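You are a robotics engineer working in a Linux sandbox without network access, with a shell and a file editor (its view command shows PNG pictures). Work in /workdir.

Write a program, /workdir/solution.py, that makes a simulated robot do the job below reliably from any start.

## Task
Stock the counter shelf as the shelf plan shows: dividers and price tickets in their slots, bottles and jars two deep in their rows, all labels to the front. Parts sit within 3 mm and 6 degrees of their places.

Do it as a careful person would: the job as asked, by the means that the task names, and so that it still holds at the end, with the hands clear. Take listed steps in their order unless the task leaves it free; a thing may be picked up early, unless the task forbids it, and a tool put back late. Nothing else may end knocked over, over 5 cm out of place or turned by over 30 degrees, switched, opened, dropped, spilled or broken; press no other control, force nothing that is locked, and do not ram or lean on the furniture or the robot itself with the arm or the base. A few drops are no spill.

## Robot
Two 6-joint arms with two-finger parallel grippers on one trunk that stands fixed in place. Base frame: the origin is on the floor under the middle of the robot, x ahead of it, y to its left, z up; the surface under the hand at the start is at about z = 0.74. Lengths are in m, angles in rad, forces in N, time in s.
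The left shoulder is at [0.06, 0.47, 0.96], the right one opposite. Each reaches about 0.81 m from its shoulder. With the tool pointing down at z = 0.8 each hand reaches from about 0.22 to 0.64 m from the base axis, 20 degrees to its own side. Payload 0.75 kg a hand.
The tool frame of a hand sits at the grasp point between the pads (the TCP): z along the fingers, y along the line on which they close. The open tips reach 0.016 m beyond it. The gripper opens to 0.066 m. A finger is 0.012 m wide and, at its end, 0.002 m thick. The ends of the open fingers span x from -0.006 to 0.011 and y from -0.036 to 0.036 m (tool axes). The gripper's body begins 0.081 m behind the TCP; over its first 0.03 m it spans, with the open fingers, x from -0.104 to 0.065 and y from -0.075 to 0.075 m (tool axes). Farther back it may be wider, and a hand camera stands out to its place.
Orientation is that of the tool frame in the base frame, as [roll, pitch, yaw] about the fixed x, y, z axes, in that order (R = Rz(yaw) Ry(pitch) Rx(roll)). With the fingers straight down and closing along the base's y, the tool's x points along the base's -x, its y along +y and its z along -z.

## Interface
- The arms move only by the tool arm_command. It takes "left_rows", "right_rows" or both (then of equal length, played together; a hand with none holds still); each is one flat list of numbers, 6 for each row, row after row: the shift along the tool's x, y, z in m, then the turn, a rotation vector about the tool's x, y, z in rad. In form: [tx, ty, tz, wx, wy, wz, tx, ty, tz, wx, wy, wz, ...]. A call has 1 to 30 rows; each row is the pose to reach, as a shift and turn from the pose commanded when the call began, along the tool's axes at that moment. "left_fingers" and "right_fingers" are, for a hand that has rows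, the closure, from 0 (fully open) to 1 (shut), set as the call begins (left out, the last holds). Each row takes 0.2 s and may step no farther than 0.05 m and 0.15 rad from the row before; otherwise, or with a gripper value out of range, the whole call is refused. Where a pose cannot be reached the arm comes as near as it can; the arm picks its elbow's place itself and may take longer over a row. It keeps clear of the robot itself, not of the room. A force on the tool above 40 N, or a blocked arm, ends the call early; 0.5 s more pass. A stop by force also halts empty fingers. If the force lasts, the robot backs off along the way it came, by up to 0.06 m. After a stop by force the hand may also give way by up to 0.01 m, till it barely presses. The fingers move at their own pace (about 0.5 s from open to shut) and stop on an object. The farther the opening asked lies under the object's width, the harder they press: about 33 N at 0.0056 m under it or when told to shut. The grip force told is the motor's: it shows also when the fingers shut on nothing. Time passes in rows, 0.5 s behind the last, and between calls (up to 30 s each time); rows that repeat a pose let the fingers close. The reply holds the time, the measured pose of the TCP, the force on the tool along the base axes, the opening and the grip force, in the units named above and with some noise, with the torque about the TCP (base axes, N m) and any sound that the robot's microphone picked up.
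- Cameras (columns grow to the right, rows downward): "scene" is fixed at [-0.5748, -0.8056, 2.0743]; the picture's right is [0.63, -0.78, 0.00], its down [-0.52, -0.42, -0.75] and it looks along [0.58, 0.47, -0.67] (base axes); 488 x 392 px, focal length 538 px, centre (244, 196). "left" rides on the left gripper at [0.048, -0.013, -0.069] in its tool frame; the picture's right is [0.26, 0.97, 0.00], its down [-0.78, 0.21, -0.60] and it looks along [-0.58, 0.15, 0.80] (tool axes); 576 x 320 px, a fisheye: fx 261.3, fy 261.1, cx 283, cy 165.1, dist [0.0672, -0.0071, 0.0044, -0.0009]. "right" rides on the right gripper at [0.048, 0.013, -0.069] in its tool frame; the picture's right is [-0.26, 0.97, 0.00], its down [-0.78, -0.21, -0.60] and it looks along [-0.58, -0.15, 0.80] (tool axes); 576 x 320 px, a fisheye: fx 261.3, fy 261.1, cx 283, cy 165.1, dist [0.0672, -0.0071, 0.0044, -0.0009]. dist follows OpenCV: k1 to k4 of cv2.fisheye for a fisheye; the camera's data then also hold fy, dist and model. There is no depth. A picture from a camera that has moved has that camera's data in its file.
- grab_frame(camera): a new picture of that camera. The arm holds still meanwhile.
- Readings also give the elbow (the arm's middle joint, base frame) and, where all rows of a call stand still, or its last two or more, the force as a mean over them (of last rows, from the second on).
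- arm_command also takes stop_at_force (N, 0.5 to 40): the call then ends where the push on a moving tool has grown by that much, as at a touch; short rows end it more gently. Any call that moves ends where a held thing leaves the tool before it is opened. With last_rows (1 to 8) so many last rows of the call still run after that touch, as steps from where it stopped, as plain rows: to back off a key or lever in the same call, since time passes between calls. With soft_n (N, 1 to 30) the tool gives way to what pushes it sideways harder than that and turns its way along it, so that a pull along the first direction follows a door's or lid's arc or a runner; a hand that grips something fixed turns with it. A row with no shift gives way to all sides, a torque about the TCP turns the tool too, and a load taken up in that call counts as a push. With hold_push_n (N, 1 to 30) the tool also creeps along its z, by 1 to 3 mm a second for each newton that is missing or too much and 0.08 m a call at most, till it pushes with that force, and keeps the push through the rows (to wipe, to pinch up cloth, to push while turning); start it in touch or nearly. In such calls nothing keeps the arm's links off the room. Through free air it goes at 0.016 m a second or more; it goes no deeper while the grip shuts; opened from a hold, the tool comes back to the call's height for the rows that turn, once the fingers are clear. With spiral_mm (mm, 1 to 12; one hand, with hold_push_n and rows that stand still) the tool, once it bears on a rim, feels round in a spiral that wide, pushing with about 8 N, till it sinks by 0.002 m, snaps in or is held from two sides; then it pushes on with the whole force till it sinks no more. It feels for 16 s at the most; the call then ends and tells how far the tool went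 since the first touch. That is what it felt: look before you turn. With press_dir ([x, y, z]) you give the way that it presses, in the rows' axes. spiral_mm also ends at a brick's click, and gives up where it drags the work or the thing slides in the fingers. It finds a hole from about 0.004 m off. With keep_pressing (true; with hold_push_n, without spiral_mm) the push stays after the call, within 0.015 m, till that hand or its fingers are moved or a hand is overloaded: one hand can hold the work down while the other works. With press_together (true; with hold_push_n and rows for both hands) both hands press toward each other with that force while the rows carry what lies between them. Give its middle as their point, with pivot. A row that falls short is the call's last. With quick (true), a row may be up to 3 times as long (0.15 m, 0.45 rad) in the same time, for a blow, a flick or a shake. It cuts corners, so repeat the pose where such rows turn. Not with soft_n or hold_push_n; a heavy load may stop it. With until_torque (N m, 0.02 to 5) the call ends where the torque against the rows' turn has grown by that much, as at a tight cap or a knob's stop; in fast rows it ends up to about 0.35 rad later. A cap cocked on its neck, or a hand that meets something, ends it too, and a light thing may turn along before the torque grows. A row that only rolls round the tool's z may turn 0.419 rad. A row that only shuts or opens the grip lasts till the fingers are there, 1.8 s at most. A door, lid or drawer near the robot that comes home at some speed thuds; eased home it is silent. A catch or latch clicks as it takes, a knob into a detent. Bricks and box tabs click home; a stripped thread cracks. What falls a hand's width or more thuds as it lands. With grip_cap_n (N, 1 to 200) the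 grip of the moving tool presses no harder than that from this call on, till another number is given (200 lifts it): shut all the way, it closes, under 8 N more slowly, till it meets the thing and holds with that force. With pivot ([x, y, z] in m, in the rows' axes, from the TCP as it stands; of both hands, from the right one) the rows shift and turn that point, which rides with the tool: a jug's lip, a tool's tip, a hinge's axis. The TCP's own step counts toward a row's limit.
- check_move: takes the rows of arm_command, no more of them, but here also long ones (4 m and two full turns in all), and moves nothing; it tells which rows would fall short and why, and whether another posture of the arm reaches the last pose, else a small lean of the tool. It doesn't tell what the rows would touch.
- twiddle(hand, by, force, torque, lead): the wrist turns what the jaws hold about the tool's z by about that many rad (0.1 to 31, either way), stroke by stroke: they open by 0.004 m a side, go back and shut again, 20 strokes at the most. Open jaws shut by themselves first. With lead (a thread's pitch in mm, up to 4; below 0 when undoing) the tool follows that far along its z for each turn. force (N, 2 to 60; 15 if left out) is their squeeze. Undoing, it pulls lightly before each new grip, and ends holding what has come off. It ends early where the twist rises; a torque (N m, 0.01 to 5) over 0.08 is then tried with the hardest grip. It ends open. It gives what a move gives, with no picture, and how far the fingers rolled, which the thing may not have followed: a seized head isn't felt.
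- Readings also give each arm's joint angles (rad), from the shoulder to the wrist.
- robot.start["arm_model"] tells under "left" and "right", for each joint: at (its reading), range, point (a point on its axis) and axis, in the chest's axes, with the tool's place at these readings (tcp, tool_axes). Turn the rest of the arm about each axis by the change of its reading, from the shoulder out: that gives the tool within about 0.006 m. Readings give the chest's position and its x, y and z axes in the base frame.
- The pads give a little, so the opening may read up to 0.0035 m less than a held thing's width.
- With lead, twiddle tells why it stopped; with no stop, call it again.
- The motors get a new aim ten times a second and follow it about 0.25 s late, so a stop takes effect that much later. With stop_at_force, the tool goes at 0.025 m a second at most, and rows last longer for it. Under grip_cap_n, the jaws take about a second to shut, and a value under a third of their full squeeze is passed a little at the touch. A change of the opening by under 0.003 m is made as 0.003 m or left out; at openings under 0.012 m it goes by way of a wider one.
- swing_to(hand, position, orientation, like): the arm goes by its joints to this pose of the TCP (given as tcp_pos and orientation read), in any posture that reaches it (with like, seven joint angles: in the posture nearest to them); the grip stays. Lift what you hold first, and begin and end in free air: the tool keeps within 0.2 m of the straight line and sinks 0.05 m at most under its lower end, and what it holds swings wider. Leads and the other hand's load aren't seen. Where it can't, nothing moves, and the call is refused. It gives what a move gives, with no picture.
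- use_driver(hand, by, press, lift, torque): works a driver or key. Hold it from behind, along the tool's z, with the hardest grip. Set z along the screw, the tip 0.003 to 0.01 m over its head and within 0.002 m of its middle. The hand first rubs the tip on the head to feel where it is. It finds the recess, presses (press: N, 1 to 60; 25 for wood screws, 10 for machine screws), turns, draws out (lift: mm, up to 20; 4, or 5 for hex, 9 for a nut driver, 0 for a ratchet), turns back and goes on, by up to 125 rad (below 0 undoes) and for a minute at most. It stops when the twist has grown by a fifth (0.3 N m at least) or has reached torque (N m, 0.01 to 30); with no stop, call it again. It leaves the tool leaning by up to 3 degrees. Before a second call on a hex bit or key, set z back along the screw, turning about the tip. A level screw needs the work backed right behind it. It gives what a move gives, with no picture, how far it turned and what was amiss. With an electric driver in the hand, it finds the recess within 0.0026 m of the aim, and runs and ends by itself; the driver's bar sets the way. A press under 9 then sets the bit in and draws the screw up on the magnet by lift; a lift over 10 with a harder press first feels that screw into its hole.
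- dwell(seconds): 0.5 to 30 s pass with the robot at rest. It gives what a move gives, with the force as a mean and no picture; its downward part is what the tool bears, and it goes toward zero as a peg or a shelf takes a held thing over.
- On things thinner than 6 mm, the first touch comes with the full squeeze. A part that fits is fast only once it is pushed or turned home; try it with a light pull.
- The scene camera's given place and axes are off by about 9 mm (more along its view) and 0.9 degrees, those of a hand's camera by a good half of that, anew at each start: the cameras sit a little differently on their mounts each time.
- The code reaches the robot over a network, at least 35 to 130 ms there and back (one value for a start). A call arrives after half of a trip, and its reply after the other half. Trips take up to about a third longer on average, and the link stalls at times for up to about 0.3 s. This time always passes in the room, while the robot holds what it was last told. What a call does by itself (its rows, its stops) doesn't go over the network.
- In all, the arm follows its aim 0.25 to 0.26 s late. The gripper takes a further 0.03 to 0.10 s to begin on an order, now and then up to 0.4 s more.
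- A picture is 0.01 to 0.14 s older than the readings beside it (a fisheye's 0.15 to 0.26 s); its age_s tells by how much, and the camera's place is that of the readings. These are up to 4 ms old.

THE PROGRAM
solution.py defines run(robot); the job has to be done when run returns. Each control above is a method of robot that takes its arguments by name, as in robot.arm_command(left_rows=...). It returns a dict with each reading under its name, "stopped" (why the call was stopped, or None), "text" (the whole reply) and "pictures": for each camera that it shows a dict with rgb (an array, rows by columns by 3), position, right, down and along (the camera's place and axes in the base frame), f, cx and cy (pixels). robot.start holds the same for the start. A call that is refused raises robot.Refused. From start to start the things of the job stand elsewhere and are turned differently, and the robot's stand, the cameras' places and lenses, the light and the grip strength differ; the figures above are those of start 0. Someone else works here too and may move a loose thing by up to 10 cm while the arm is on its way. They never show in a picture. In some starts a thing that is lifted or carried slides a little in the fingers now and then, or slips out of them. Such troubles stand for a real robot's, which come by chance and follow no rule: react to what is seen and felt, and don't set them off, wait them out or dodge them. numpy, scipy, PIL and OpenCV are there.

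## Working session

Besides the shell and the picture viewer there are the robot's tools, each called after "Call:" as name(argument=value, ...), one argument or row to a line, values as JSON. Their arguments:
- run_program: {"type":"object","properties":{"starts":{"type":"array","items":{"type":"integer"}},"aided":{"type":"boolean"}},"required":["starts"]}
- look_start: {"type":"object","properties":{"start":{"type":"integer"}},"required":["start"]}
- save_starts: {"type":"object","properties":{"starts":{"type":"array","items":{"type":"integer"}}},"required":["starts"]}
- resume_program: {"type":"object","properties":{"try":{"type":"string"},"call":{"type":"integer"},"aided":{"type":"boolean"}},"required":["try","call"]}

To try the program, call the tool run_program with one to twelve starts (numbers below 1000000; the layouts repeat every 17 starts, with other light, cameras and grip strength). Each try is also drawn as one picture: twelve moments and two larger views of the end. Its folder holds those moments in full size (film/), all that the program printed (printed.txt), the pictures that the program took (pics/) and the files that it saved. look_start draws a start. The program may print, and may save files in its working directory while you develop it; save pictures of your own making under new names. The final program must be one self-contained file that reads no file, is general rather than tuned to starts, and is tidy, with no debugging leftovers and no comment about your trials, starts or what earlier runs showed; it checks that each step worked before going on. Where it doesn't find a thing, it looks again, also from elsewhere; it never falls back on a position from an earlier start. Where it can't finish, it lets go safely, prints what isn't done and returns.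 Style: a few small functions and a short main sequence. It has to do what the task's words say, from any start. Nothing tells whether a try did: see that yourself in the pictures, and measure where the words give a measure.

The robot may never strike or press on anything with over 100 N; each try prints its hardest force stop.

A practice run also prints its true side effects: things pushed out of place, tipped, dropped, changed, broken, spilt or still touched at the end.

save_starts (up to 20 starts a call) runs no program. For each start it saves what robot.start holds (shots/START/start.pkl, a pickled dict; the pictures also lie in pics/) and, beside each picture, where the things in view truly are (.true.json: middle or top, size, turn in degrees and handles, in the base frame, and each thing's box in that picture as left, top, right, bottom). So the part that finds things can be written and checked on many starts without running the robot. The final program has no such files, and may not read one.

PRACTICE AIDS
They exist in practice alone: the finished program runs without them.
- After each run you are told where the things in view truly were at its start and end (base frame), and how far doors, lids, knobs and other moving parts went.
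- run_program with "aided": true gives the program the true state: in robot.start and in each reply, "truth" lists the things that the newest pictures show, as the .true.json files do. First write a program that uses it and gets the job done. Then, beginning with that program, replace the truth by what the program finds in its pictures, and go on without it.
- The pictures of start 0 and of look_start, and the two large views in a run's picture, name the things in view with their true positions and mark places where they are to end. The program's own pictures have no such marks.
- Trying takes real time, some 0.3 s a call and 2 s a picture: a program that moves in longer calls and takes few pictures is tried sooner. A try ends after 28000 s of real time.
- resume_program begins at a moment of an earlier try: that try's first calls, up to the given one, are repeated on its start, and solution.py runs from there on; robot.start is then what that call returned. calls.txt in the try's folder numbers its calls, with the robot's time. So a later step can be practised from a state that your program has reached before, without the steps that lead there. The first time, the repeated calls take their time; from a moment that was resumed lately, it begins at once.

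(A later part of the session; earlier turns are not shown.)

View /workdir/runs/025_start127/film.png

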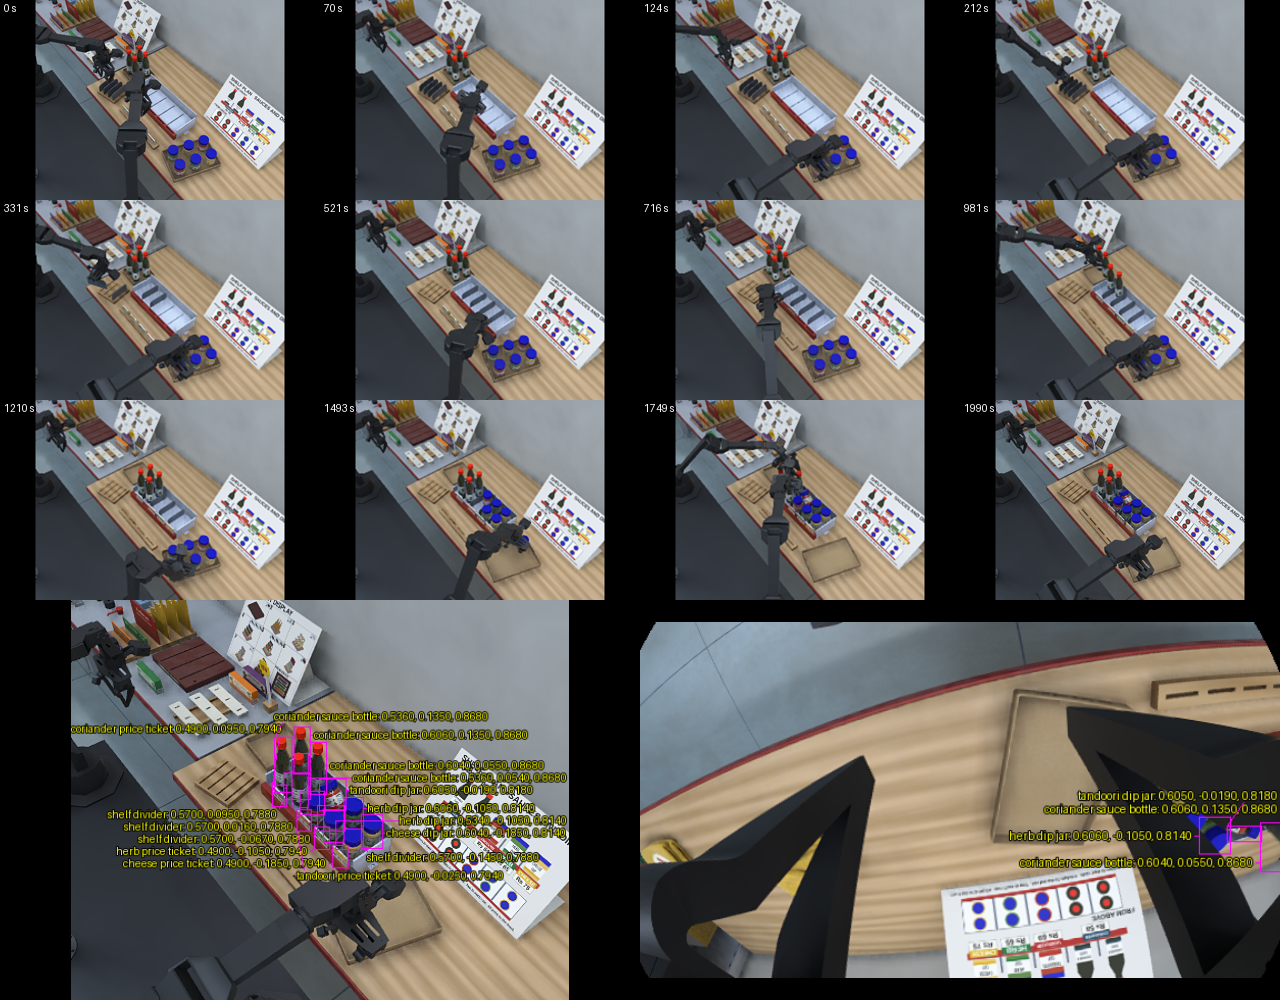

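```bash
cd /workdir; ls; ls src dev tmp runs | head -150; wc -l src/*.py
```

```text
build.py
cam.py
dev
ex1.py
ex2.py
ex3.py
kin.py
lib.py
mlib.py
mont.py
off.py
ov.py
pics
plot.py
runs
shots
solution.py
src
start0
tl.py
tmp
vis.py
dev:
common.py
creep.py
div1.py
full.py
ins1.py
ins2.py
ins3.py
probe.py
rec.py
settle1.py
stall.py
surv2.py
survey.py

runs:
002_start1
003_start0
004_start0
005_start0
005_start11
005_start2
005_start3
006_start0
006_start3
007_start19
007_start20
007_start28
008_start17
008_start18
008_start21
008_start22
008_start24
008_start26
008_start27
008_start30
008_start31
008_start33
009_start0
009_start2
010_start0
010_start3
011_start10
011_start12
011_start15
011_start2
011_start6
011_start8
012_start0
012_start10
012_start3
013_start10
013_start2
013_start3
014_start10
014_start2
014_start3
014_start8
015_start10
015_start2
015_start3
015_start8
016_start0
017_start0
017_start13
017_start3
017_start8
018_start34
018_start37
018_start38
018_start42
018_start44
018_start47
019_start52
019_start53
019_start55
019_start56
019_start58
019_start59
019_start61
019_start62
019_start63
019_start64
019_start65
019_start67
020_start38
020_start55
020_start58
020_start61
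021_start68
021_start70
021_start72
021_start73
021_start75
021_start78
021_start79
021_start80
021_start81
021_start84
022_start100
022_start101
022_start85
022_start87
022_start88
022_start89
022_start92
022_start93
022_start95
022_start96
022_start97
022_start99
023_start102
023_start103
023_start104
023_start106
023_start107
023_start109
023_start111
023_start112
023_start113
023_start114
023_start115
023_start117
024_start107
025_start119
025_start120
025_start122
025_start125
025_start126
025_start127
025_start129
025_start130
025_start133
025_start135
025_start146
025_start147

src:
a_geometry.py
b_view.py
c_arm.py
d_shelf.py
e_things.py
f_aLabels.py
f_containers.py
g_scene.py
h_plan.py
i_moves.py
j_main.py

  197 src/a_geometry.py
  113 src/b_view.py
  337 src/c_arm.py
  195 src/d_shelf.py
  194 src/e_things.py
   42 src/f_aLabels.py
  140 src/f_containers.py
  126 src/g_scene.py
  149 src/h_plan.py
  219 src/i_moves.py
  169 src/j_main.py
 1881 total
```

```bash
cd /workdir; cat src/a_geometry.py src/b_view.py src/c_arm.py
```

```text
"""Stock the counter shelf: dividers, price tickets, bottles and jars, as the shelf plan shows.

All places are in the shelf's frame: origin under the middle of the red rail's front, x into the
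shelf, y to the left, z up from the floor. Each arm first calibrates itself on the shelf's edges.
"""
from contextlib import suppress

import cv2
import numpy as np
from scipy.ndimage import gaussian_filter1d
from scipy.spatial.transform import Rotation

X, Y, Z = np.eye(3)


class Trouble(Exception):
    """A step did not work."""


# ---------------------------------------------------------------- poses

def turn(axis, angle):
    """Rotation matrices about axis 0, 1 or 2, for any array of angles."""
    R = np.zeros(np.shape(angle) + (3, 3))
    i, j = (axis + 1) % 3, (axis + 2) % 3
    R[..., axis, axis] = 1
    R[..., i, i] = R[..., j, j] = np.cos(angle)
    R[..., j, i] = np.sin(angle)
    R[..., i, j] = -np.sin(angle)
    return R


def pose(p=(0, 0, 0), R=np.eye(3)):
    p, R = np.asarray(p, float), np.asarray(R, float)
    T = np.zeros(np.broadcast_shapes(p.shape[:-1], R.shape[:-2]) + (4, 4))
    T[..., :3, :3], T[..., :3, 3], T[..., 3, 3] = R, p, 1
    return T


def upright(x, y, z, yaw=0.):
    return pose((x, y, z), turn(2, yaw))


def inv(T):
    return np.linalg.inv(T)


def apply(T, points):
    return np.asarray(points, float) @ np.swapaxes(T[..., :3, :3], -1, -2) + (T[..., None, :3, 3] if T.ndim > 2 else T[:3, 3])


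def shifted(T, by):
    return pose(T[..., :3, 3] + by, T[..., :3, :3])


def nudge(T, twist):
    """T after a shift and a turn along its own axes."""
    return T @ pose(twist[:3], cv2.Rodrigues(np.array(twist[3:6], float))[0])


def between(A, B):
    """The twist with which nudge takes A to B."""
    D = inv(A) @ B
    return np.concatenate([D[..., :3, 3], Rotation.from_matrix(D[..., :3, :3]).as_rotvec()], -1)


def yaw_of(T):
    return np.arctan2(T[..., 1, 0], T[..., 0, 0])


def wrap(angle):
    return (angle + np.pi) % (2 * np.pi) - np.pi


def unit(v):
    return v / np.linalg.norm(v, axis=-1, keepdims=True)


def aim(heading, tilt, roll=0.):
    """Tool axes leaning by tilt from straight down toward heading. At roll 0 the camera is underneath."""
    return turn(2, heading) @ turn(1, np.pi - np.asarray(tilt)) @ turn(2, roll)


def lattice(*axes):
    return np.stack(np.meshgrid(*axes, indexing='ij'), -1).reshape(-1, len(axes))


def jacobian(f, x, step=1e-5):
    r = f(x)
    return r, np.stack([(f(x + step * e) - r) / step for e in np.eye(len(x))], -1)


def solve(f, spread, x=None, rounds=3, outlier=1.):
    """Robust least squares on f(x), with x held near zero by its spread. Gives x, its information and f(x)."""
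    spread = np.asarray(spread, float)
    x = np.zeros(len(spread)) if x is None else x
    for _ in range(rounds):
        r, J = jacobian(f, x)
        w = 1 / (1 + (r / outlier) ** 2)
        H = J.T @ (J * w[:, None]) + np.diag(spread ** -2)
        x = x - np.linalg.solve(H, J.T @ (w * r) + x / spread ** 2)
    return x, H, f(x)


# ---------------------------------------------------------------- solids

def block(low, high, T=np.eye(4)):
    """A solid is its middle's pose, its half sizes and a radius that is added round about its z."""
    low, high = np.array(low, float), np.array(high, float)
    return T @ pose((low + high) / 2), abs(high - low) / 2, 0.


def column(radius, low, high, T):
    return T @ pose((0, 0, (low + high) / 2)), np.array([0, 0, (high - low) / 2]), radius


def ball(middle, radius):
    return pose(middle), np.zeros(3), radius


def skin(solid):
    """Points spread over a solid's surface."""
    T, half, radius = solid
    grid = lattice(np.linspace(-1, 1, 3 if radius else 5), (-1, 0, 1), (-1, 0, 1))
    return apply(T, grid * half + radius * unit(grid * (1, 1, 0) + 1e-9))


def distance(points, solid):
    T, half, radius = solid
    if not half.any():
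        return np.linalg.norm(points - T[:3, 3], axis=-1) - radius
    d = abs((points - T[:3, 3]) @ T[:3, :3]) - half
    side = np.hypot(np.maximum(d[..., 0], 0), np.maximum(d[..., 1], 0)) - radius
    return np.hypot(np.maximum(side, 0), np.maximum(d[..., 2], 0)) + np.minimum(np.maximum(side, d[..., 2]), 0)


def gap(points, radii, solids, most=.04):
    """The least distance from balls to solids, up to most."""
    out = np.full(points.shape[:-2], most)
    if points.size:
        low, high = points.reshape((-1,) + points.shape[-2:]).min(0), points.reshape((-1,) + points.shape[-2:]).max(0)
        for T, half, radius in solids:
            size = abs(T[:3, :3]) @ half + radius + most + radii[:, None]
            near = ((low < T[:3, 3] + size) & (high > T[:3, 3] - size)).all(1)
            if near.any():
                out = np.minimum(out, (distance(points[..., near, :], (T, half, radius)) - radii[near]).min(-1))
    return out


def hidden(eye, points, solids):
    """Which points lie behind one of the solids, as seen from eye."""
    out = np.zeros(np.broadcast_shapes(np.shape(eye), points.shape)[:-1], bool)
    for T, half, radius in solids:
        start, way = (eye - T[:3, 3]) @ T[:3, :3], (points - eye) @ T[:3, :3] + 1e-12
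        size = half + (radius, radius, 0 if half.any() else radius)
        a, b = (-size - start) / way, (size - start) / way
        enter, leave = np.minimum(a, b), np.maximum(a, b)
        if radius:
            flat = (way[..., :2] ** 2).sum(-1)
            mid = -(way * start)[..., :2].sum(-1) / flat
            spread = np.sqrt(np.maximum(mid ** 2 - ((start[..., :2] ** 2).sum(-1) - radius ** 2) / flat, 0))
            enter[..., 0], leave[..., 0] = mid - spread, mid + spread
        enter, leave = enter.max(-1), leave.min(-1)
        out |= (enter < leave) & (leave > 0) & (enter < 1 - .002 / np.linalg.norm(way, axis=-1))
    return out


# ---------------------------------------------------------------- kinematics

LIMITS = np.array([[-3.054, -1.815, .035, -3.054, -1.833, -3.054], [3.054, 1.222, 3.107, 3.054, 1.85, 3.054]])
UPPER_ARM, ELBOW_BEND, FOREARM, HAND = np.hypot(.0595, .3), np.arctan2(.0595, .3), .3, .1998


def shoulder(side):
    return np.array([.06, .47 * side, .96])


def links(side, q):
    """Frames of the elbow, the wrist and the tool for joint angles q, in the base frame."""
    upper = turn(2, -side * q[..., 0]) @ turn(1, q[..., 1])
    elbow = pose(shoulder(side) + upper @ (.0595, 0, .3), upper @ turn(1, q[..., 2]))
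    wrist = elbow @ pose((0, 0, FOREARM), turn(2, -side * q[..., 3]) @ turn(1, q[..., 4]))
    return elbow, wrist, wrist @ pose((0, 0, HAND), turn(2, -side * q[..., 5]))


def inverse_kinematics(side, T):
    """Joint angles for tool poses T, with the elbow up and the wrist bent forward; nan out of reach."""
    w = T[..., :3, 3] - HAND * T[..., :3, 2] - shoulder(side)
    heading, r = np.arctan2(w[..., 1], w[..., 0]), np.hypot(w[..., 0], w[..., 1])
    c = (r ** 2 + w[..., 2] ** 2 - UPPER_ARM ** 2 - FOREARM ** 2) / (2 * UPPER_ARM * FOREARM)
    bend = np.arccos(np.where(abs(c) < 1, c, np.nan))
    lean = np.arctan2(r, w[..., 2]) - np.arctan2(FOREARM * np.sin(bend), UPPER_ARM + FOREARM * c)
    M = np.swapaxes(turn(2, heading) @ turn(1, lean + bend), -1, -2) @ T[..., :3, :3]
    return np.stack([-side * heading, lean - ELBOW_BEND, bend + ELBOW_BEND, -side * np.arctan2(M[..., 1, 2], M[..., 0, 2]),
                     np.arccos(np.clip(M[..., 2, 2], -1, 1)), -side * np.arctan2(M[..., 2, 1], -M[..., 2, 0])], -1)


# ---------------------------------------------------------------- pictures

# A finger in the tool frame, y from its pad: two convex parts, and the corners of its outline.
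FINGER_PARTS = [np.array([[9.2, 0, 16], [-1.1, 0, 16], [-26, 6, -60], [-26, 24, -60], [21.5, 25.5, -42], [21, 3, -40]]) / 1000,
                np.array([[x, y, z] for x, z in [(0, -70), (0, -40), (22, -40), (28, -47), (29, -56), (27, -70)] for y in (3, 25)]) / 1000]
FINGER_OUTLINE = np.array([[16.3, 15.6, -20], [9, .06, 16], [-1.18, -.11, 15.64], [-16.35, 3.78, -30]]) / 1000


def both_fingers(points, opening):
    return [(points + Y * opening / 2) * (1, side, 1) for side in (1, -1)]


class View:
    """A picture of a hand's fisheye camera; T is the camera's place."""

    def __init__(self, picture, arm):
        self.rgb = picture['rgb'].astype(np.float32)
        self.focal = np.array([picture['f'], picture['fy']])
        self.centre = np.array([picture['cx'], picture['cy']]) - .5
        self.lens = np.r_[np.array(picture['dist'])[::-1], 1]
        self.q, self.opening, self.screens = arm.q, arm.opening, arm.other.solids()
        self.locate(arm)

    def locate(self, arm):
        """Take the camera's place and the fingers' shadow from the arm's present calibration."""
        self.mount, self.T = arm.mount, arm.tool(self.q) @ arm.mount
        mask = np.zeros(self.rgb.shape[:2], np.uint8)
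        t = np.linspace(0, 1, 9)[:, None, None, None]
        for part in FINGER_PARTS:
            for V in both_fingers(part, self.opening):
                uv = self.project((V[:, None] * t + V * (1 - t)).reshape(-1, 3), self.mount)
                cv2.fillConvexPoly(mask, cv2.convexHull(np.int32(uv.clip(-900, 1500))), 1)
        v, u = np.indices(mask.shape)
        mask[np.hypot(u - self.centre[0], v - self.centre[1]) > 298] = 1
        mask[[0, -1]] = mask[:, [0, -1]] = 1
        self.free = np.float32(cv2.dilate(mask, np.ones((7, 7))) == 0)
        self.brightness = np.percentile(self.rgb[self.free > 0].mean(1), 60)

    def project(self, points, T=None):
        T = self.T if T is None else T
        P = (np.asarray(points, float) - T[:3, 3]) @ T[:3, :3]
        r = np.hypot(P[..., 0], P[..., 1]) + 1e-12
        angle = np.minimum(np.arctan2(r, P[..., 2]), 1.5)
        return P[..., :2] * (angle * np.polyval(self.lens, angle ** 2) / r)[..., None] * self.focal + self.centre

    def from_above(self, middle, span, z):
        """The level z round a point as a map with a pixel to the millimetre: red, green, blue, and whether it shows."""
        steps = np.arange(int(span * 2000)) / 1000 - span
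        grid = lattice(steps + middle[1], steps + middle[0], [z])[:, [1, 0, 2]]
        return sample(np.dstack([self.rgb, self.free]), self.project(grid)).reshape(len(steps), -1, 4)

    def sees(self, uv):
        return sample(self.free, uv) > .99

    def shows(self, points, solids):
        return self.sees(self.project(points)) & ~hidden(self.T[:3, 3], points, [*solids, *self.screens])


def sample(image, uv):
    uv = np.asarray(uv, np.float32)
    flat = uv.reshape(-1, 2)
    padded = np.concatenate([flat, np.zeros((1024 - len(flat) % 1024, 2), np.float32)]).reshape(-1, 1024, 2)
    out = cv2.remap(image, padded, None, cv2.INTER_LINEAR)
    return out.reshape((-1,) + image.shape[2:])[:len(flat)].reshape(uv.shape[:-1] + image.shape[2:])


def edge(a, b, count, inward=(0, 0, 0), colour=(0, 0, 0)):
    """Rows of point, direction, inward direction and the step in colour that is met on going inward."""
    a, b = np.array(a, float), np.array(b, float)
    t = (np.arange(count)[:, None] + .5) / count
    return np.c_[a + t * (b - a), np.tile(np.r_[unit(b - a), inward, colour], (count, 1))]


def edge_normals(view, edges, T):
    """Pixels of the edge points and the inward normals there, for a camera at T."""
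    uv = view.project(edges[:, :3], T)
    normal = unit(view.project(edges[:, :3] + 1e-3 * edges[:, 3:6], T) - uv + 1e-9)[:, ::-1] * (1, -1)
    inward = ((view.project(edges[:, :3] + 1e-3 * edges[:, 6:9], T) - uv) * normal).sum(1)
    return uv, normal * np.where(inward < 0, -1, 1)[:, None]


def strips(image, uv, normal, reach):
    """The picture along each normal in half pixels, averaged a little along the edge."""
    steps = np.arange(-reach - 2, reach + 2.01, .5)
    along = normal[:, None, None, ::-1] * (1, -1) * np.array([-1.5, 0, 1.5])[:, None, None]
    values = sample(image, uv[:, None, None] + steps[:, None] * normal[:, None, None] + along).mean(1)
    return steps, gaussian_filter1d(values, 1.2, axis=1)


def strongest(steps, slope, reach):
    """Place and height of each row's best peak within reach; the height is 0 where there is none."""
    slope = np.where(abs(steps) <= reach + .5, slope, -1e9)
    k = np.argmax(slope * np.exp(-.15 * (steps / reach) ** 2), 1)
    a, b, c = (slope[np.arange(len(k)), k + i] for i in (-1, 0, 1))
    peak = (np.minimum(a, c) > -1e8) & (b >= np.maximum(a, c))
    return steps[k] + .25 * peak * (a - c) / np.minimum(a - 2 * b + c, -1e-6), b * peak


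def edge_slopes(view, edges, uv, normal, reach):
    """The step in colour along each normal: of the kind that the edge names, or of any kind if it names none."""
    steps, values = strips(view.rgb, uv, normal, reach)
    slope = 2 * np.gradient(values, axis=1)
    named = np.einsum('nsc,nc->ns', slope, edges[:, 9:12])
    return steps, np.where(edges[:, 9:12].any(1)[:, None], named, np.linalg.norm(slope, axis=2) / 1.7)


def find_edges(view, edges, T, reach):
    """Seek each edge point along its normal. Gives the pixels found, the normals and the edges' strength."""
    uv, normal = edge_normals(view, edges, T)
    offset, strength = strongest(*edge_slopes(view, edges, uv, normal, reach), reach)
    return uv + offset[:, None] * normal, normal, strength


# ---------------------------------------------------------------- an arm

OPEN, PAD, ELBOW_ROOM, SHOULDER_TORQUE = .066, np.array([.004, 0, .011]), .014, 15
# Balls (x, y, z, radius) in the tool frame: along a finger's two ridges and its knuckle, and in the left hand's body.
FINGER_BALLS = np.array([(x, 1 + .22 * d, 15 - d, 1.5 + .2 * d) for d in (0, 3, 7, 12, 18, 25, 34, 45, 58)
                         for x in (8, -.14 * d)] + [(17, 14, -53, 13), (10, 14, -70, 14), (-13, 14, -62, 14)]) / 1000
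HAND_BALLS = np.array([(0, y, -102, 26) for y in (-54, -27, 0, 27, 54)] + [(52, -13, -82, 15), (36, -13, -95, 13)]
                      + [(-80, y, -118, 27) for y in (-14, 14)] + [(-48, 0, -125, 26), (0, 0, -150, 42), (0, 0, -200, 45)]) / 1000
# The trunk in the base frame: its bar, and the two shoulders on it.
TRUNK = [block((-.3, -.62, 0), (.177, .62, .84))] + [solid for side in (1, -1) for solid in (
    block((-.1, .4 * side, 0), (.162, .54 * side, .9)), column(.08, -.2, .06, pose(shoulder(side))))]


def hand_balls(opening, side):
    return (np.vstack([*both_fingers(FINGER_BALLS[:, :3], opening), HAND_BALLS[:, :3] * (1, side, 1)]),
            np.r_[FINGER_BALLS[:, 3], FINGER_BALLS[:, 3], HAND_BALLS[:, 3]])


def comfort(q):
    """How far joint angles keep from their limits, a straight elbow and a straight wrist; -1 out of reach."""
    margins = np.concatenate([q - LIMITS[0] - .08, LIMITS[1] - q - (.08, .04, .08, .08, .08, .08), (q[..., 2:3] - ELBOW_BEND - .18) * .45, q[..., 4:5] - .18], -1)
    return np.nan_to_num(margins.min(-1), nan=-1)


def smooth(path):
    ease = comfort(path)
    return ease.min() > min(-.07, ease[0] - .05) and abs(np.diff(path, axis=0)).max() < .3


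class Arm:
    """One arm with its calibration. q is what the motors read, T the true place of the tool, hold the load's place in it."""
< truncated lines 342-397 >
...] - self.shoulder[:2]))

    def balls(self, q, opening):
        """Middles and radii of balls that fill the forearm, the fingers and the hand."""
        elbow, _, tool = (self.base @ T for T in links(self.side, q + self.offset))
        forearm = apply(elbow, np.outer(np.linspace(.05, FOREARM, 7), Z))
        local, radii = hand_balls(opening, self.side)
        return np.concatenate([forearm, apply(tool, local)], -2), np.r_[[.04] * 7, radii]

    def solids(self, q=None, opening=None, room=0):
        balls = self.balls(self.q if q is None else q, self.opening if opening is None else opening)
        return [ball(middle, radius + room) for middle, radius in zip(*balls)]

    def clearance(self, q, opening, solids, load=None):
        """The room between the arm and the solids or the trunk. The load's pose is given in the tool frame."""
        solids = [*solids, *((self.base @ T, half, radius) for T, half, radius in TRUNK)]
        room = gap(*self.balls(q, opening), solids)
        for points in map(skin, load.solids() if load else ()):
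            room = np.minimum(room, gap(apply(self.tool(q), points), np.zeros(len(points)), solids))
        return room

    def overload(self, q, load):
        """By how much the torque on the shoulder passes what it can lift, in N m; it can still hold and lower more."""
        reaches = [np.linalg.norm(T[..., :2, 3] - shoulder(self.side)[:2], axis=-1) for T in links(self.side, q)]
        return 10.8 * reaches[0] + 13.7 * reaches[1] + (5.9 + load.WEIGHT) * reaches[2] - SHOULDER_TORQUE

    def spared(self, path, load):
        """A path on which an overloaded shoulder never has to rise. The load goes the same way, but the hand swings round it,
        so that the elbow lifts."""
        if not load or not load.HEAVY:
            return path
        lean = np.maximum.accumulate(np.where(self.overload(path, load) > 0, path[:, 1], -np.inf))
        spare, path = path[:, 1] < lean, path.copy()
        if spare.any():
            T, lean = self.tool(path[spare]), lean[spare] + self.offset[1] + ELBOW_BEND
            axis, wrist = (T @ load.T)[:, :3, 3] - self.shoulder, T[:, :3, 3] - HAND * T[:, :3, 2] - self.shoulder
            out = UPPER_ARM * np.sin(lean) + np.sqrt((FOREARM ** 2 - (wrist[:, 2] - UPPER_ARM * np.cos(lean)) ** 2).clip(0))
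            far, lever = axis[:, :2] @ (1, 1j), (axis - wrist)[:, :2] @ (1, 1j)
            angle = np.arccos(((abs(far) ** 2 + abs(lever) ** 2 - out ** 2) / (2 * abs(far * lever))).clip(-1, 1))
            now, pivot = np.angle(lever / far), pose(axis + self.shoulder)
            path[spare] = self.joints(pivot @ pose((0, 0, 0), turn(2, np.copysign(angle, now[0]) - now)) @ inv(pivot) @ T)
        return path

    def look(self):
        return View(self.robot.grab_frame(camera=self.name)['pictures'][self.name], self)

    def lag(self, q, heading):
        """By how much joints that move this way rest off their command, from friction and weight."""
        out = np.hypot(*(links(self.side, q)[1][:2, 3] - shoulder(self.side)[:2]))
        rising = np.array([.002, .012 + .066 * out, .016, .002, .002, .003])
        falling = np.array([-.002, .004, .001, -.001, -.002, -.003])
        torque = -jacobian(lambda q: self.tool(q)[2:3, 3], q)[1][0] * self.load.WEIGHT if self.load else 0
        return np.where(heading < 0, rising, falling) + torque * np.array([0, .008, 0, .035, .02, 0]) + self.bias

    def swing(self, q):
        """Go by the joints; from then on the pose that the robot holds as commanded is known."""
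        T = links(self.side, q)[2]
        try:
            self.hear(self.robot.swing_to(hand=self.name, position=T[:3, 3].tolist(), like=np.insert(q, 2, 0).tolist(),
                                          orientation=Rotation.from_matrix(T[:3, :3]).as_euler('xyz').tolist()))
        except self.robot.Refused as refusal:
            raise Trouble(f'the {self.name} arm cannot swing: {refusal}')
        self.command, self.target, self.stopped, self.adrift = q, self.q, False, False

    def send(self, commands, opening=None):
        """Play joint commands as rows, putting in more rows where a step would be too long. A stop sets both arms adrift:
        what the robot then holds as commanded is known only roughly."""
        rows, options = [self.command], {}
        for q in commands:
            step = between(*links(self.side, np.array([rows[-1], q]))[2])
            count = int(max(np.linalg.norm(step[:3]) / .04, np.linalg.norm(step[3:]) / .12)) + 1
            rows += list(np.linspace(rows[-1], q, count + 1)[1:])
        if opening is not None:
            options[self.name + '_fingers'] = float(np.clip(1 - opening / OPEN, 0, 1))
        for first in range(0, len(rows) - 1, 30):
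            poses = links(self.side, np.array(rows[first:first + 31]))[2]
            options[self.name + '_rows'] = between(poses[0], poses[1:]).ravel().tolist()
            reply = self.robot.arm_command(**options)
            self.hear(reply)
            self.command = rows[first + len(poses) - 1]
            if reply['stopped'] or 'out of reach' in reply['text']:
                for arm in self, self.other:
                    arm.command, arm.target, arm.adrift = arm.q, arm.q, True
                self.stopped = True
                raise Trouble(f'the {self.name} arm has stopped: {reply["stopped"] or "out of reach"}')

    def grip(self, opening):
        self.send([self.command] * 2, opening)

    def steady(self):
        """Swing to the commands that keep the joints just where they rest."""
        self.swing(self.q - self.lag(self.q, np.outer((1, -1), np.ones(6))).mean(0))

    def holds(self, thing):
        return abs(self.opening - thing.GRIPPED) < .002 + .05 * thing.GRIPPED

    def in_hand(self):
        """The load, with its pose given in the tool frame."""
        return self.load and type(self.load)(self.hold)

    def follow(self, path, pressing=False):
        """Lead the joints along a path, with each command set ahead by the joint's lag. A pressing arm keeps its shoulder's weight on."""
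        commands, before = [], self.target
        for q in path:
            moving = abs(q - before) > .001
            self.heading = np.where(moving, np.sign(q - before), self.heading)
            self.heading[1] = 1 if pressing else self.heading[1]
            before = np.where(moving, q, before)
            commands.append(q - self.lag(q, self.heading))
        self.target = path[-1]
        self.send(commands + commands[-1:])

    def straight(self, q, goal):
        """Joint angles along the tool's straight way from q to a pose."""
        start = self.tool(q)
        step = between(start, goal)
        t = np.linspace(0, 1, int(max(np.linalg.norm(step[:3]) / .005, np.linalg.norm(step[3:]) / .03)) + 2)[:, None]
        return self.joints(start @ pose(t * step[:3], Rotation.from_rotvec(t * step[3:]).as_matrix()))

    def paced(self, path, pace):
        """The path in rows that each move the tool by about pace."""
        T = self.tool(path)
        step = between(T[:-1], T[1:])
        size = np.max([np.linalg.norm(step[:, :3], axis=1), np.linalg.norm(step[:, 3:], axis=1) / 3, abs(np.diff(path, axis=0)).max(1) / 4], 0)
        length = np.r_[0, np.cumsum(size + 1e-9)]
        at = np.linspace(0, length[-1], int(length[-1] / pace) + 2)[1:]
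        return np.stack([np.interp(at, length, joint) for joint in path.T], 1)

    def trace(self, path, pace, pressing=False):
        if np.isnan(path).any():
            raise Trouble(f'the {self.name} arm does not reach that far')
        self.follow(self.paced(path, pace), pressing)

    def line(self, goal, pace=.012, pressing=False):
        self.trace(self.straight(self.target, goal), pace, pressing)

    def ease(self, q, pace):
        """Go to a posture nearby, with all joints moving evenly."""
        self.follow(self.paced(np.array([self.target, q]), pace))

    def upward(self, q, height, load):
        return self.spared(self.straight(q, self.drawn_in(shifted(self.tool(q), Z * height), .604)), load)

    def rise(self, height):
        self.trace(self.upward(self.target, height, self.in_hand()), .005)

    def miss(self, target, point, sinking=False):
        """How far a point of the tool frame rests off its place for these joint angles. For one that is to sink further,
        the level part counts from the arc on which the shoulder lowers it."""
        now, there, lower = apply(self.tool(np.array([self.q, target, target + np.eye(6)[1] * .001])), [point])[:, 0]
        return now - there - sinking * (lower - there) * (1, 1, 0) * (now - there)[2] / (lower - there)[2]

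    def settle(self, target, point, within, tries=3, sinking=False):
        """Rest with a point of the tool frame at its place for these joint angles. Joints stick, so each try starts afresh
        from above; each may end a little farther off than the one before."""
        goal = self.tool(target)
        back = self.joints(self.drawn_in(shifted(goal, Z * .008), .604)) - target
        back[2:] = np.copysign(np.maximum(abs(back[2:]), .014), (-1, *back[3:]))
        for attempt in range(tries + 1):
            if attempt:
                self.follow([target + back * s for s in (1, 1, .7, .45, .25, .1, 0)])
            else:
                self.ease(target, .004)
            miss = self.miss(target, point, sinking)
            if np.linalg.norm(miss / within) < 1 + .07 * attempt:
                return
            if attempt and np.linalg.norm(miss) > .012:
                raise Trouble(f'the {self.name} hand is held up by something')
            self.bias = self.bias + (self.q - target).clip(-.02, .02) * (.5 if attempt < 3 else .3)

    def levelled(self, path):
        """A path with the wrist set so that what is upright at its start stays upright."""
        T = self.tool(path)
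        up = T[:, :3, :3] @ T[0, 2, :3]
        swing = unit(np.cross(up, Z) + 1e-12) * np.arccos(up[:, 2:].clip(-1, 1))
        R = Rotation.from_rotvec(swing - np.linspace(0, 1, len(path))[:, None] * swing[-1]).as_matrix() @ T[:, :3, :3]
        return self.joints(pose(T[:, :3, 3] + HAND * (R[:, :, 2] - T[:, :3, 2]), R))

    def across(self, start, goal, load):
        """The joints' even way between two postures, with a load kept level; a light one only if the wrist allows it."""
        path = np.linspace(start, goal, 40)
        level = self.levelled(path) if load else path
        return path if load and not load.HEAVY and not smooth(level) else level

    def direct_route(self, start, goal, solids, opening, load):
        """Legs of a clear way between two postures: up, back or aside, then across, and down again."""
        ends = self.tool(np.array([start, goal]))
        margins = np.minimum(self.clearance(np.array([start, goal]), opening, solids, load) - .004, .018)
        out = (ends[:, :3, 3] - self.shoulder) * (1, 1, 0)
        inward = unit(out) * np.linalg.norm(out, axis=1).min() - out
        for aside, height in lattice((0, .08 * self.side), np.arange(ends[:, 2, 3].min(), 1.25, .025)):
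            for back, stretch in (0, .602), (0, .56), (0, .5), (-.07 * ends[:, :3, 2], .58), (inward, .602):
                tops = self.drawn_in(shifted(ends, np.outer(np.maximum(height - ends[:, 2, 3], 0), Z) + back + aside * Y), stretch)
                up, down = self.straight(start, tops[0]), self.straight(goal, tops[1])[::-1]
                if smooth(up) and smooth(down):
                    path = np.vstack([up, self.across(up[-1], down[0], load), down])
                    path = self.spared(path, load) if smooth(path) else path
                    legs = np.split(path, [len(up), -len(down)])
                    if smooth(path) and abs(path[-1] - goal).max() < .02 and all(
                            self.clearance(legs[k], opening, solids, load).min() > margin for k, margin in ((1, .018), (0, margins[0]), (2, margins[1]))):
                        return [leg for leg in legs if np.ptp(leg, axis=0).max() > .01] or [np.array([start, goal])]
        return None

    def route(self, start, goal, solids, opening=OPEN, load=None):
        """Legs of a clear way between two postures, by way of home where need be; None if there is none."""
        if np.isnan([start, goal]).any():
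            return None
        legs = self.direct_route(start, goal, solids, opening, load)
        if legs:
            return legs
        home = self.home(self.tool(start)[:3, :3] if load else None)
        legs = comfort(home) > 0 and self.direct_route(start, home, solids, opening, load)
        rest = legs and self.direct_route(home, goal, solids, opening, load)
        return legs + rest if rest else None

    def way_to(self, goal, solids):
        return self.route(self.target, goal, solids, self.opening, self.in_hand())

    def go(self, goal, solids):
        """Go to a posture by a clear way, more slowly with a load."""
        legs = self.way_to(goal, solids)
        if legs is None:
            raise Trouble(f'the {self.name} arm finds no clear way')
        self.bias = np.zeros(6)
        self.follow(np.vstack([np.vstack([self.paced(leg, .024 if self.load else .036), leg[-1]]) for leg in legs]))

    def face(self, marks, toward, reach, solids):
        """Go where the camera shows the marks past the fingers, as nearly as can be from this far off in the direction toward.
        Tells whether there is such a place."""
        choices = lattice(np.radians(np.arange(-180, 180, 12)), np.radians(np.arange(0, 111, 10)), np.radians([0, 90, 180, 270]),
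                          (-.3, -.08, .15), (.8, 1, 1.25, 1.6, 2.1))
        R = aim(*choices[:, :3].T)
        camera = R @ self.mount[:3, :3]
        back = -camera @ turn(0, -choices[:, 3])[:, :, 2:]
        eyes = np.mean(marks, 0) + back[..., 0] * reach * choices[:, 4:]
        q = self.joints(pose(eyes - R @ self.mount[:3, 3], R))
        cost = (3 * ((back[..., 0] - unit(np.array(toward, float))) ** 2).sum(1) + abs(np.log(choices[:, 4])) + .3 * abs(choices[:, 3] + .08)
                + .05 * abs(q - self.q).sum(1) + .1 * np.maximum(abs(q[:, 3]) - 1.5, 0))
        fit = np.flatnonzero(comfort(q) > 0)
        fit = fit[np.argsort(cost[fit])][:2000]
        fit = fit[self.clearance(q[fit], OPEN, solids) > .022]
        shown = self.open_view.sees(self.open_view.project((marks - eyes[fit, None]) @ camera[fit], np.eye(4)))
        screens = [solid for solid in solids if solid[1].any() and distance(marks, solid).min() > 0]
        shown &= ~hidden(eyes[fit, None], marks, screens + self.other.solids())
        for k in fit[np.argsort(cost[fit] - 3 * shown.mean(1))][:12]:
            if self.route(self.target, q[k], solids):
                if self.opening < OPEN - .003:
                    self.grip(OPEN)
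                self.go(q[k], solids)
                return True
        return False
```

```bash
cd /workdir; sed -n 28,92p src/c_arm.py; cat src/h_plan.py
```

```text
class Arm:
    """One arm with its calibration. q is what the motors read, T the true place of the tool, hold the load's place in it."""

    def __init__(self, robot, name):
        self.robot, self.name, self.side = robot, name, 1 if name == 'left' else -1
        self.base, self.offset = np.eye(4), np.zeros(6)
        along, right = unit(np.array([-.577, .153 * self.side, .802])), np.array([.256 * self.side, .967, 0])
        right = unit(right - along * (right @ along))
        self.mount = pose((.048, -.013 * self.side, -.0695), np.c_[right, np.cross(along, right), along])
        self.heading, self.bias = np.ones(6), np.zeros(6)
        self.other = self.load = self.hold = self.open_view = None
        self.stopped = self.adrift = False
        self.read(robot.start)
        self.command = self.target = self.q

    def read(self, reply):
        """Take the readings; the finer reading of the TCP smooths the encoders' steps."""
        q = np.delete(reply[self.name + '_joint angles'], 2)
        at = np.array(reply[self.name + '_tcp_pos'])
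        self.q = q + solve(lambda d: (links(self.side, q + d)[2][:3, 3] - at) / .00015, [.0006] * 6, rounds=1, outlier=1e3)[0]
        self.opening = reply[self.name + '_opening']
        if self.load:
            self.load.T = self.T @ self.hold

    def hear(self, reply):
        """Take the readings of both arms, since one that rests still creeps."""
        self.other.read(reply)
        self.read(reply)

    def tool(self, q):
        return self.base @ links(self.side, q + self.offset)[2]

    @property
    def T(self):
        return self.tool(self.q)

    @property
    def shoulder(self):
        return apply(self.base, shoulder(self.side))

    def home(self, R=None):
        """The posture with the hand before its shoulder, pointing down or with these axes."""
        T = self.base @ pose((.24, .47 * self.side, 1.06), aim(0, 0))
        return self.joints(T if R is None else pose(T[:3, 3], R))

    def joints(self, T):
        return inverse_kinematics(self.side, inv(self.base) @ T) - self.offset

    def drawn_in(self, T, stretch=.595):
        """Tool poses moved level toward the shoulder as far as it takes to bring them within reach."""
        w = T[..., :3, 3] - HAND * T[..., :3, 2] - self.shoulder
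        out = np.hypot(w[..., 0], w[..., 1])
        too_far = np.maximum(out - np.sqrt(np.maximum(stretch ** 2 - w[..., 2] ** 2, 0)), 0)
        return shifted(T, -w * (1, 1, 0) * (too_far / out)[..., None])

    def raised(self, T, height):
        """Joint angles for a tool pose, with only the shoulder lifted by this height."""
        return self.joints(T) - np.eye(6)[1] * height / np.hypot(*(T[:2, 3] - self.shoulder[:2]))

    def balls(self, q, opening):
        """Middles and radii of balls that fill the forearm, the fingers and the hand."""
        elbow, _, tool = (self.base @ T for T in links(self.side, q + self.offset))
        forearm = apply(elbow, np.outer(np.linspace(.05, FOREARM, 7), Z))
# ---------------------------------------------------------------- choosing grasps

def backed_off(T):
    """The tool's pose before it takes a thing and after it has left it."""
    return shifted(T, .02 * Z - .042 * T[..., :3, 2])


def grasps_of(thing):
    """The grasps that keep the hand itself off a thing, and their costs, which are shaken up anew after each failure."""
    grasps, costs = thing.grasps()
    costs = costs + np.random.default_rng(thing.failures).uniform(0, .2 * min(thing.failures, 3), len(costs))
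    for side in (1, -1):
        points, radii = hand_balls(thing.OPENING, side)
        fit = gap(apply(grasps.reshape(len(costs), -1, 4, 4)[:, 0], points), radii, thing.solids(np.eye(4))) > .003
        grasps, costs = grasps[fit], costs[fit]
    return grasps, costs


def strain(arm, T, thing, solids):
    """How hard it is for the arm to take or leave a thing with each of these tool poses: 0 at ease, inf not at all."""
    q = arm.joints(np.array([T, backed_off(T), lifted(thing, T)]))
    ease = np.minimum((comfort(q).min(0) + .03) / .25, 1)
    for posture in q[:2]:
        fit = ease > 0
        ease[fit] = np.minimum(ease[fit], (arm.clearance(posture[fit], thing.OPENING, solids) - .002) / .01)
    return np.where(ease > 0, (1 - ease) ** 2, np.inf)


def lifted(thing, T):
    """A pose raised by as much as draws the thing clear of what it stands in."""
    return shifted(T, Z * thing.LIFT)


def can_carry(scene, arm, thing, grasp, goal):
    load, solids = type(thing)(inv(grasp)), FIXTURES + scene.goods(thing)
    lift = arm.upward(arm.joints(thing.T @ grasp), thing.LIFT, load)
    return (smooth(lift) and arm.clearance(lift, thing.OPENING, solids).min() > .002
            and arm.route(lift[-1], arm.joints(lifted(thing, goal) @ grasp), solids, thing.OPENING, load) is not None)


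def container_ratings(scene, arm, thing, T, costs):
    """For a container taken or left with each of these tool poses: the cost, the angles of the two joints that roll, the lean
    that an overloaded shoulder has to keep after taking it, and the lean with which it can be left."""
    q = arm.joints(np.array([T, lifted(thing, T)]))
    over, leans = arm.overload(q, thing) + .15, q[..., 1]
    cost = costs + strain(arm, T, thing, FIXTURES + scene.goods(thing)) + .4 * np.nan_to_num(over.max(0) + .35).clip(0)
    kept = np.where(over > 0, leans + .02, -np.inf).max(0)
    left = np.where((over[1] > 0) & (leans[0] < leans[1] - .003), np.nan, leans.min(0))
    return np.array([cost, q[0, ..., 3], q[0, ..., 5], kept, left], np.float32)


def plan_container(scene, thing, goal):
    """The arm, the grasp and the place for a container's next move. Where one move cannot turn the label far enough,
    it is set down on the way: where it or another stood, or on a free place of the shelf."""
    grasps, costs = grasps_of(thing)
    solids, step = FIXTURES + scene.goods(thing), 2 * np.pi / TURNS
    needed = wrap(yaw_of(goal) - yaw_of(thing.T))
    steps = round(needed / step)
    rolled = (np.arange(TURNS)[:, None] + np.arange(TURNS)) % TURNS
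    free = [p for p in (*lattice(ROWS, sum(LANES.values(), ()), [thing.SHELVED]), *scene.vacated) if scene.vacant(pose(p), thing)
            and np.linalg.norm(p - (goal[:3, 3], thing.T[:3, 3]), axis=1).min() > .01]
    start = upright(*thing.T[:3, 3], steps * step - needed)

    def ratings(T):
        return np.stack([container_ratings(scene, arm, thing, T @ grasps, costs[:, None]) for arm in scene.arms], 1)

    def moves(a, b):
        """Costs by turn, arm, tilt and roll, and heading. No joint can roll the long way round with the load upright."""
        b = np.moveaxis(b[..., rolled], 3, 1)
        fit = (abs(a[1] - b[1]) < np.pi) & (abs(a[2] - b[2]) < np.pi) & (b[4] > a[3]) & ((a[3] == -np.inf) | (a[1] * b[1] > 0))
        return np.where(fit, 1 + a[0] + b[0], np.inf)

    first, places, there = ratings(start), [], []
    for more in [goal[:3, 3]], [thing.T[:3, 3], *free]:
        places, there = places + more, there + [ratings(pose(p)) for p in more]
        hops = np.array([[moves(a, b).min((1, 2, 3)) for b in there] for a in there])
        to_go = np.full((len(places), TURNS), np.inf)
        to_go[0, 0] = 0
        for _ in range(5):
            to_go = np.minimum(to_go, (hops[..., None] + to_go[:, rolled[-np.arange(TURNS)]]).min((1, 2)))
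        total = np.array([moves(first, b) + rest[(steps - np.arange(TURNS)) % TURNS, None, None, None] for b, rest in zip(there, to_go)])
        for _ in range(30):
            place, by, hand, k, heading = np.unravel_index(total.argmin(), total.shape)
            if total.min() > (2.3 if len(places) == 1 else 99):
                break
            grasp = inv(thing.T) @ start @ grasps[k, heading]
            target = upright(*places[place], yaw_of(goal) + (by - steps) * step)
            if can_carry(scene, scene.arms[hand], thing, grasp, target):
                return scene.arms[hand], grasp, target
            total[place] += .1
            total[place, :, hand, k, np.arange(heading - 2, heading + 3) % TURNS] = np.inf
    raise Trouble(f'no hand can bring the {thing} to its place')


def entry(thing, slot, hold, dip):
    """The tool's pose that puts a plate's lower corner nearest to the fingers at the mouth of a slot, a little in from its end,
    with the plate dipped by this angle. Gives that corner in the tool frame, and the way toward that end."""
    near = np.copysign(1, apply(inv(hold), PAD)[0])
    corner = np.array([near * thing.LENGTH / 2, 0, -thing.HEIGHT])
    tilted = pose(corner + (-near * thing.INSET, 0, thing.SUNK), turn(1, near * dip)) @ pose(-corner)
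    return slot @ tilted @ inv(hold), apply(hold, corner), near * slot[:3, 0]


def slot_strain(scene, arm, thing, slot, grasps):
    entering = np.array([entry(thing, slot, inv(grasp), thing.DIP)[0] for grasp in grasps])
    return np.maximum(*(strain(arm, T, thing, FIXTURES + scene.goods(thing)) for T in (slot @ grasps, entering)))


def meeting_place(scene):
    """Where a plate goes from one hand to the other, in free air between the shoulders."""
    return upright(*(scene.arms[0].shoulder + scene.arms[1].shoulder)[:2] / 2 + (.27, 0), .95, -np.pi / 2)


def taking_costs(giver, q, thing, T, grasps, costs):
    """Add to the costs of the grasps what it takes the other hand to get hold of a plate at T, with the giver in the posture q."""
    fit, costs = costs < np.inf, costs.copy()
    costs[fit] += strain(giver.other, T @ grasps[fit], thing, giver.solids(q, thing.OPENING))
    return costs


def onward_costs(scene, arm, thing, place, passes, grasps, costs):
    """Add to the costs of the grasps what it takes to get a plate from this hand into its slot, with so many hand-overs."""
    if not passes:
        return costs + np.min([slot_strain(scene, arm, thing, slot, grasps) for slot in thing.ways(place)], 0)
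    meeting, (takes, later) = meeting_place(scene), grasps_of(thing)
    later = onward_costs(scene, arm.other, thing, place, passes - 1, takes, later)
    costs = costs + .3 + strain(arm, meeting @ grasps, thing, FIXTURES + scene.goods(thing))
    for k in np.flatnonzero(costs < np.inf):
        costs[k] += taking_costs(arm, arm.joints(meeting @ grasps[k]), thing, meeting, takes, later).min()
    return costs


def plan_plate(scene, thing, place):
    """The arm and the grasp with which to pick a plate up, unless it is held already, and how often to hand it over."""
    holder, best = scene.holder(thing), (np.inf,)
    for passes in range(3):
        for arm in [holder] if holder else scene.arms:
            if holder:
                grasps, costs = inv(arm.hold)[None], np.array([0. if passes else thing.failures - 1])
            else:
                grasps, costs = grasps_of(thing)
                costs = costs + strain(arm, thing.T @ grasps, thing, FIXTURES + scene.goods(thing))
            costs = onward_costs(scene, arm, thing, place, passes, grasps, costs)
            best = min(best, (costs.min(), arm, grasps[costs.argmin()], passes), key=lambda plan: plan[0])
        if best[0] < .6 * (passes + 1):
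            break
    if best[0] == np.inf:
        raise Trouble(f'no hand can bring the {thing} to its slot')
    return best[1:]
```

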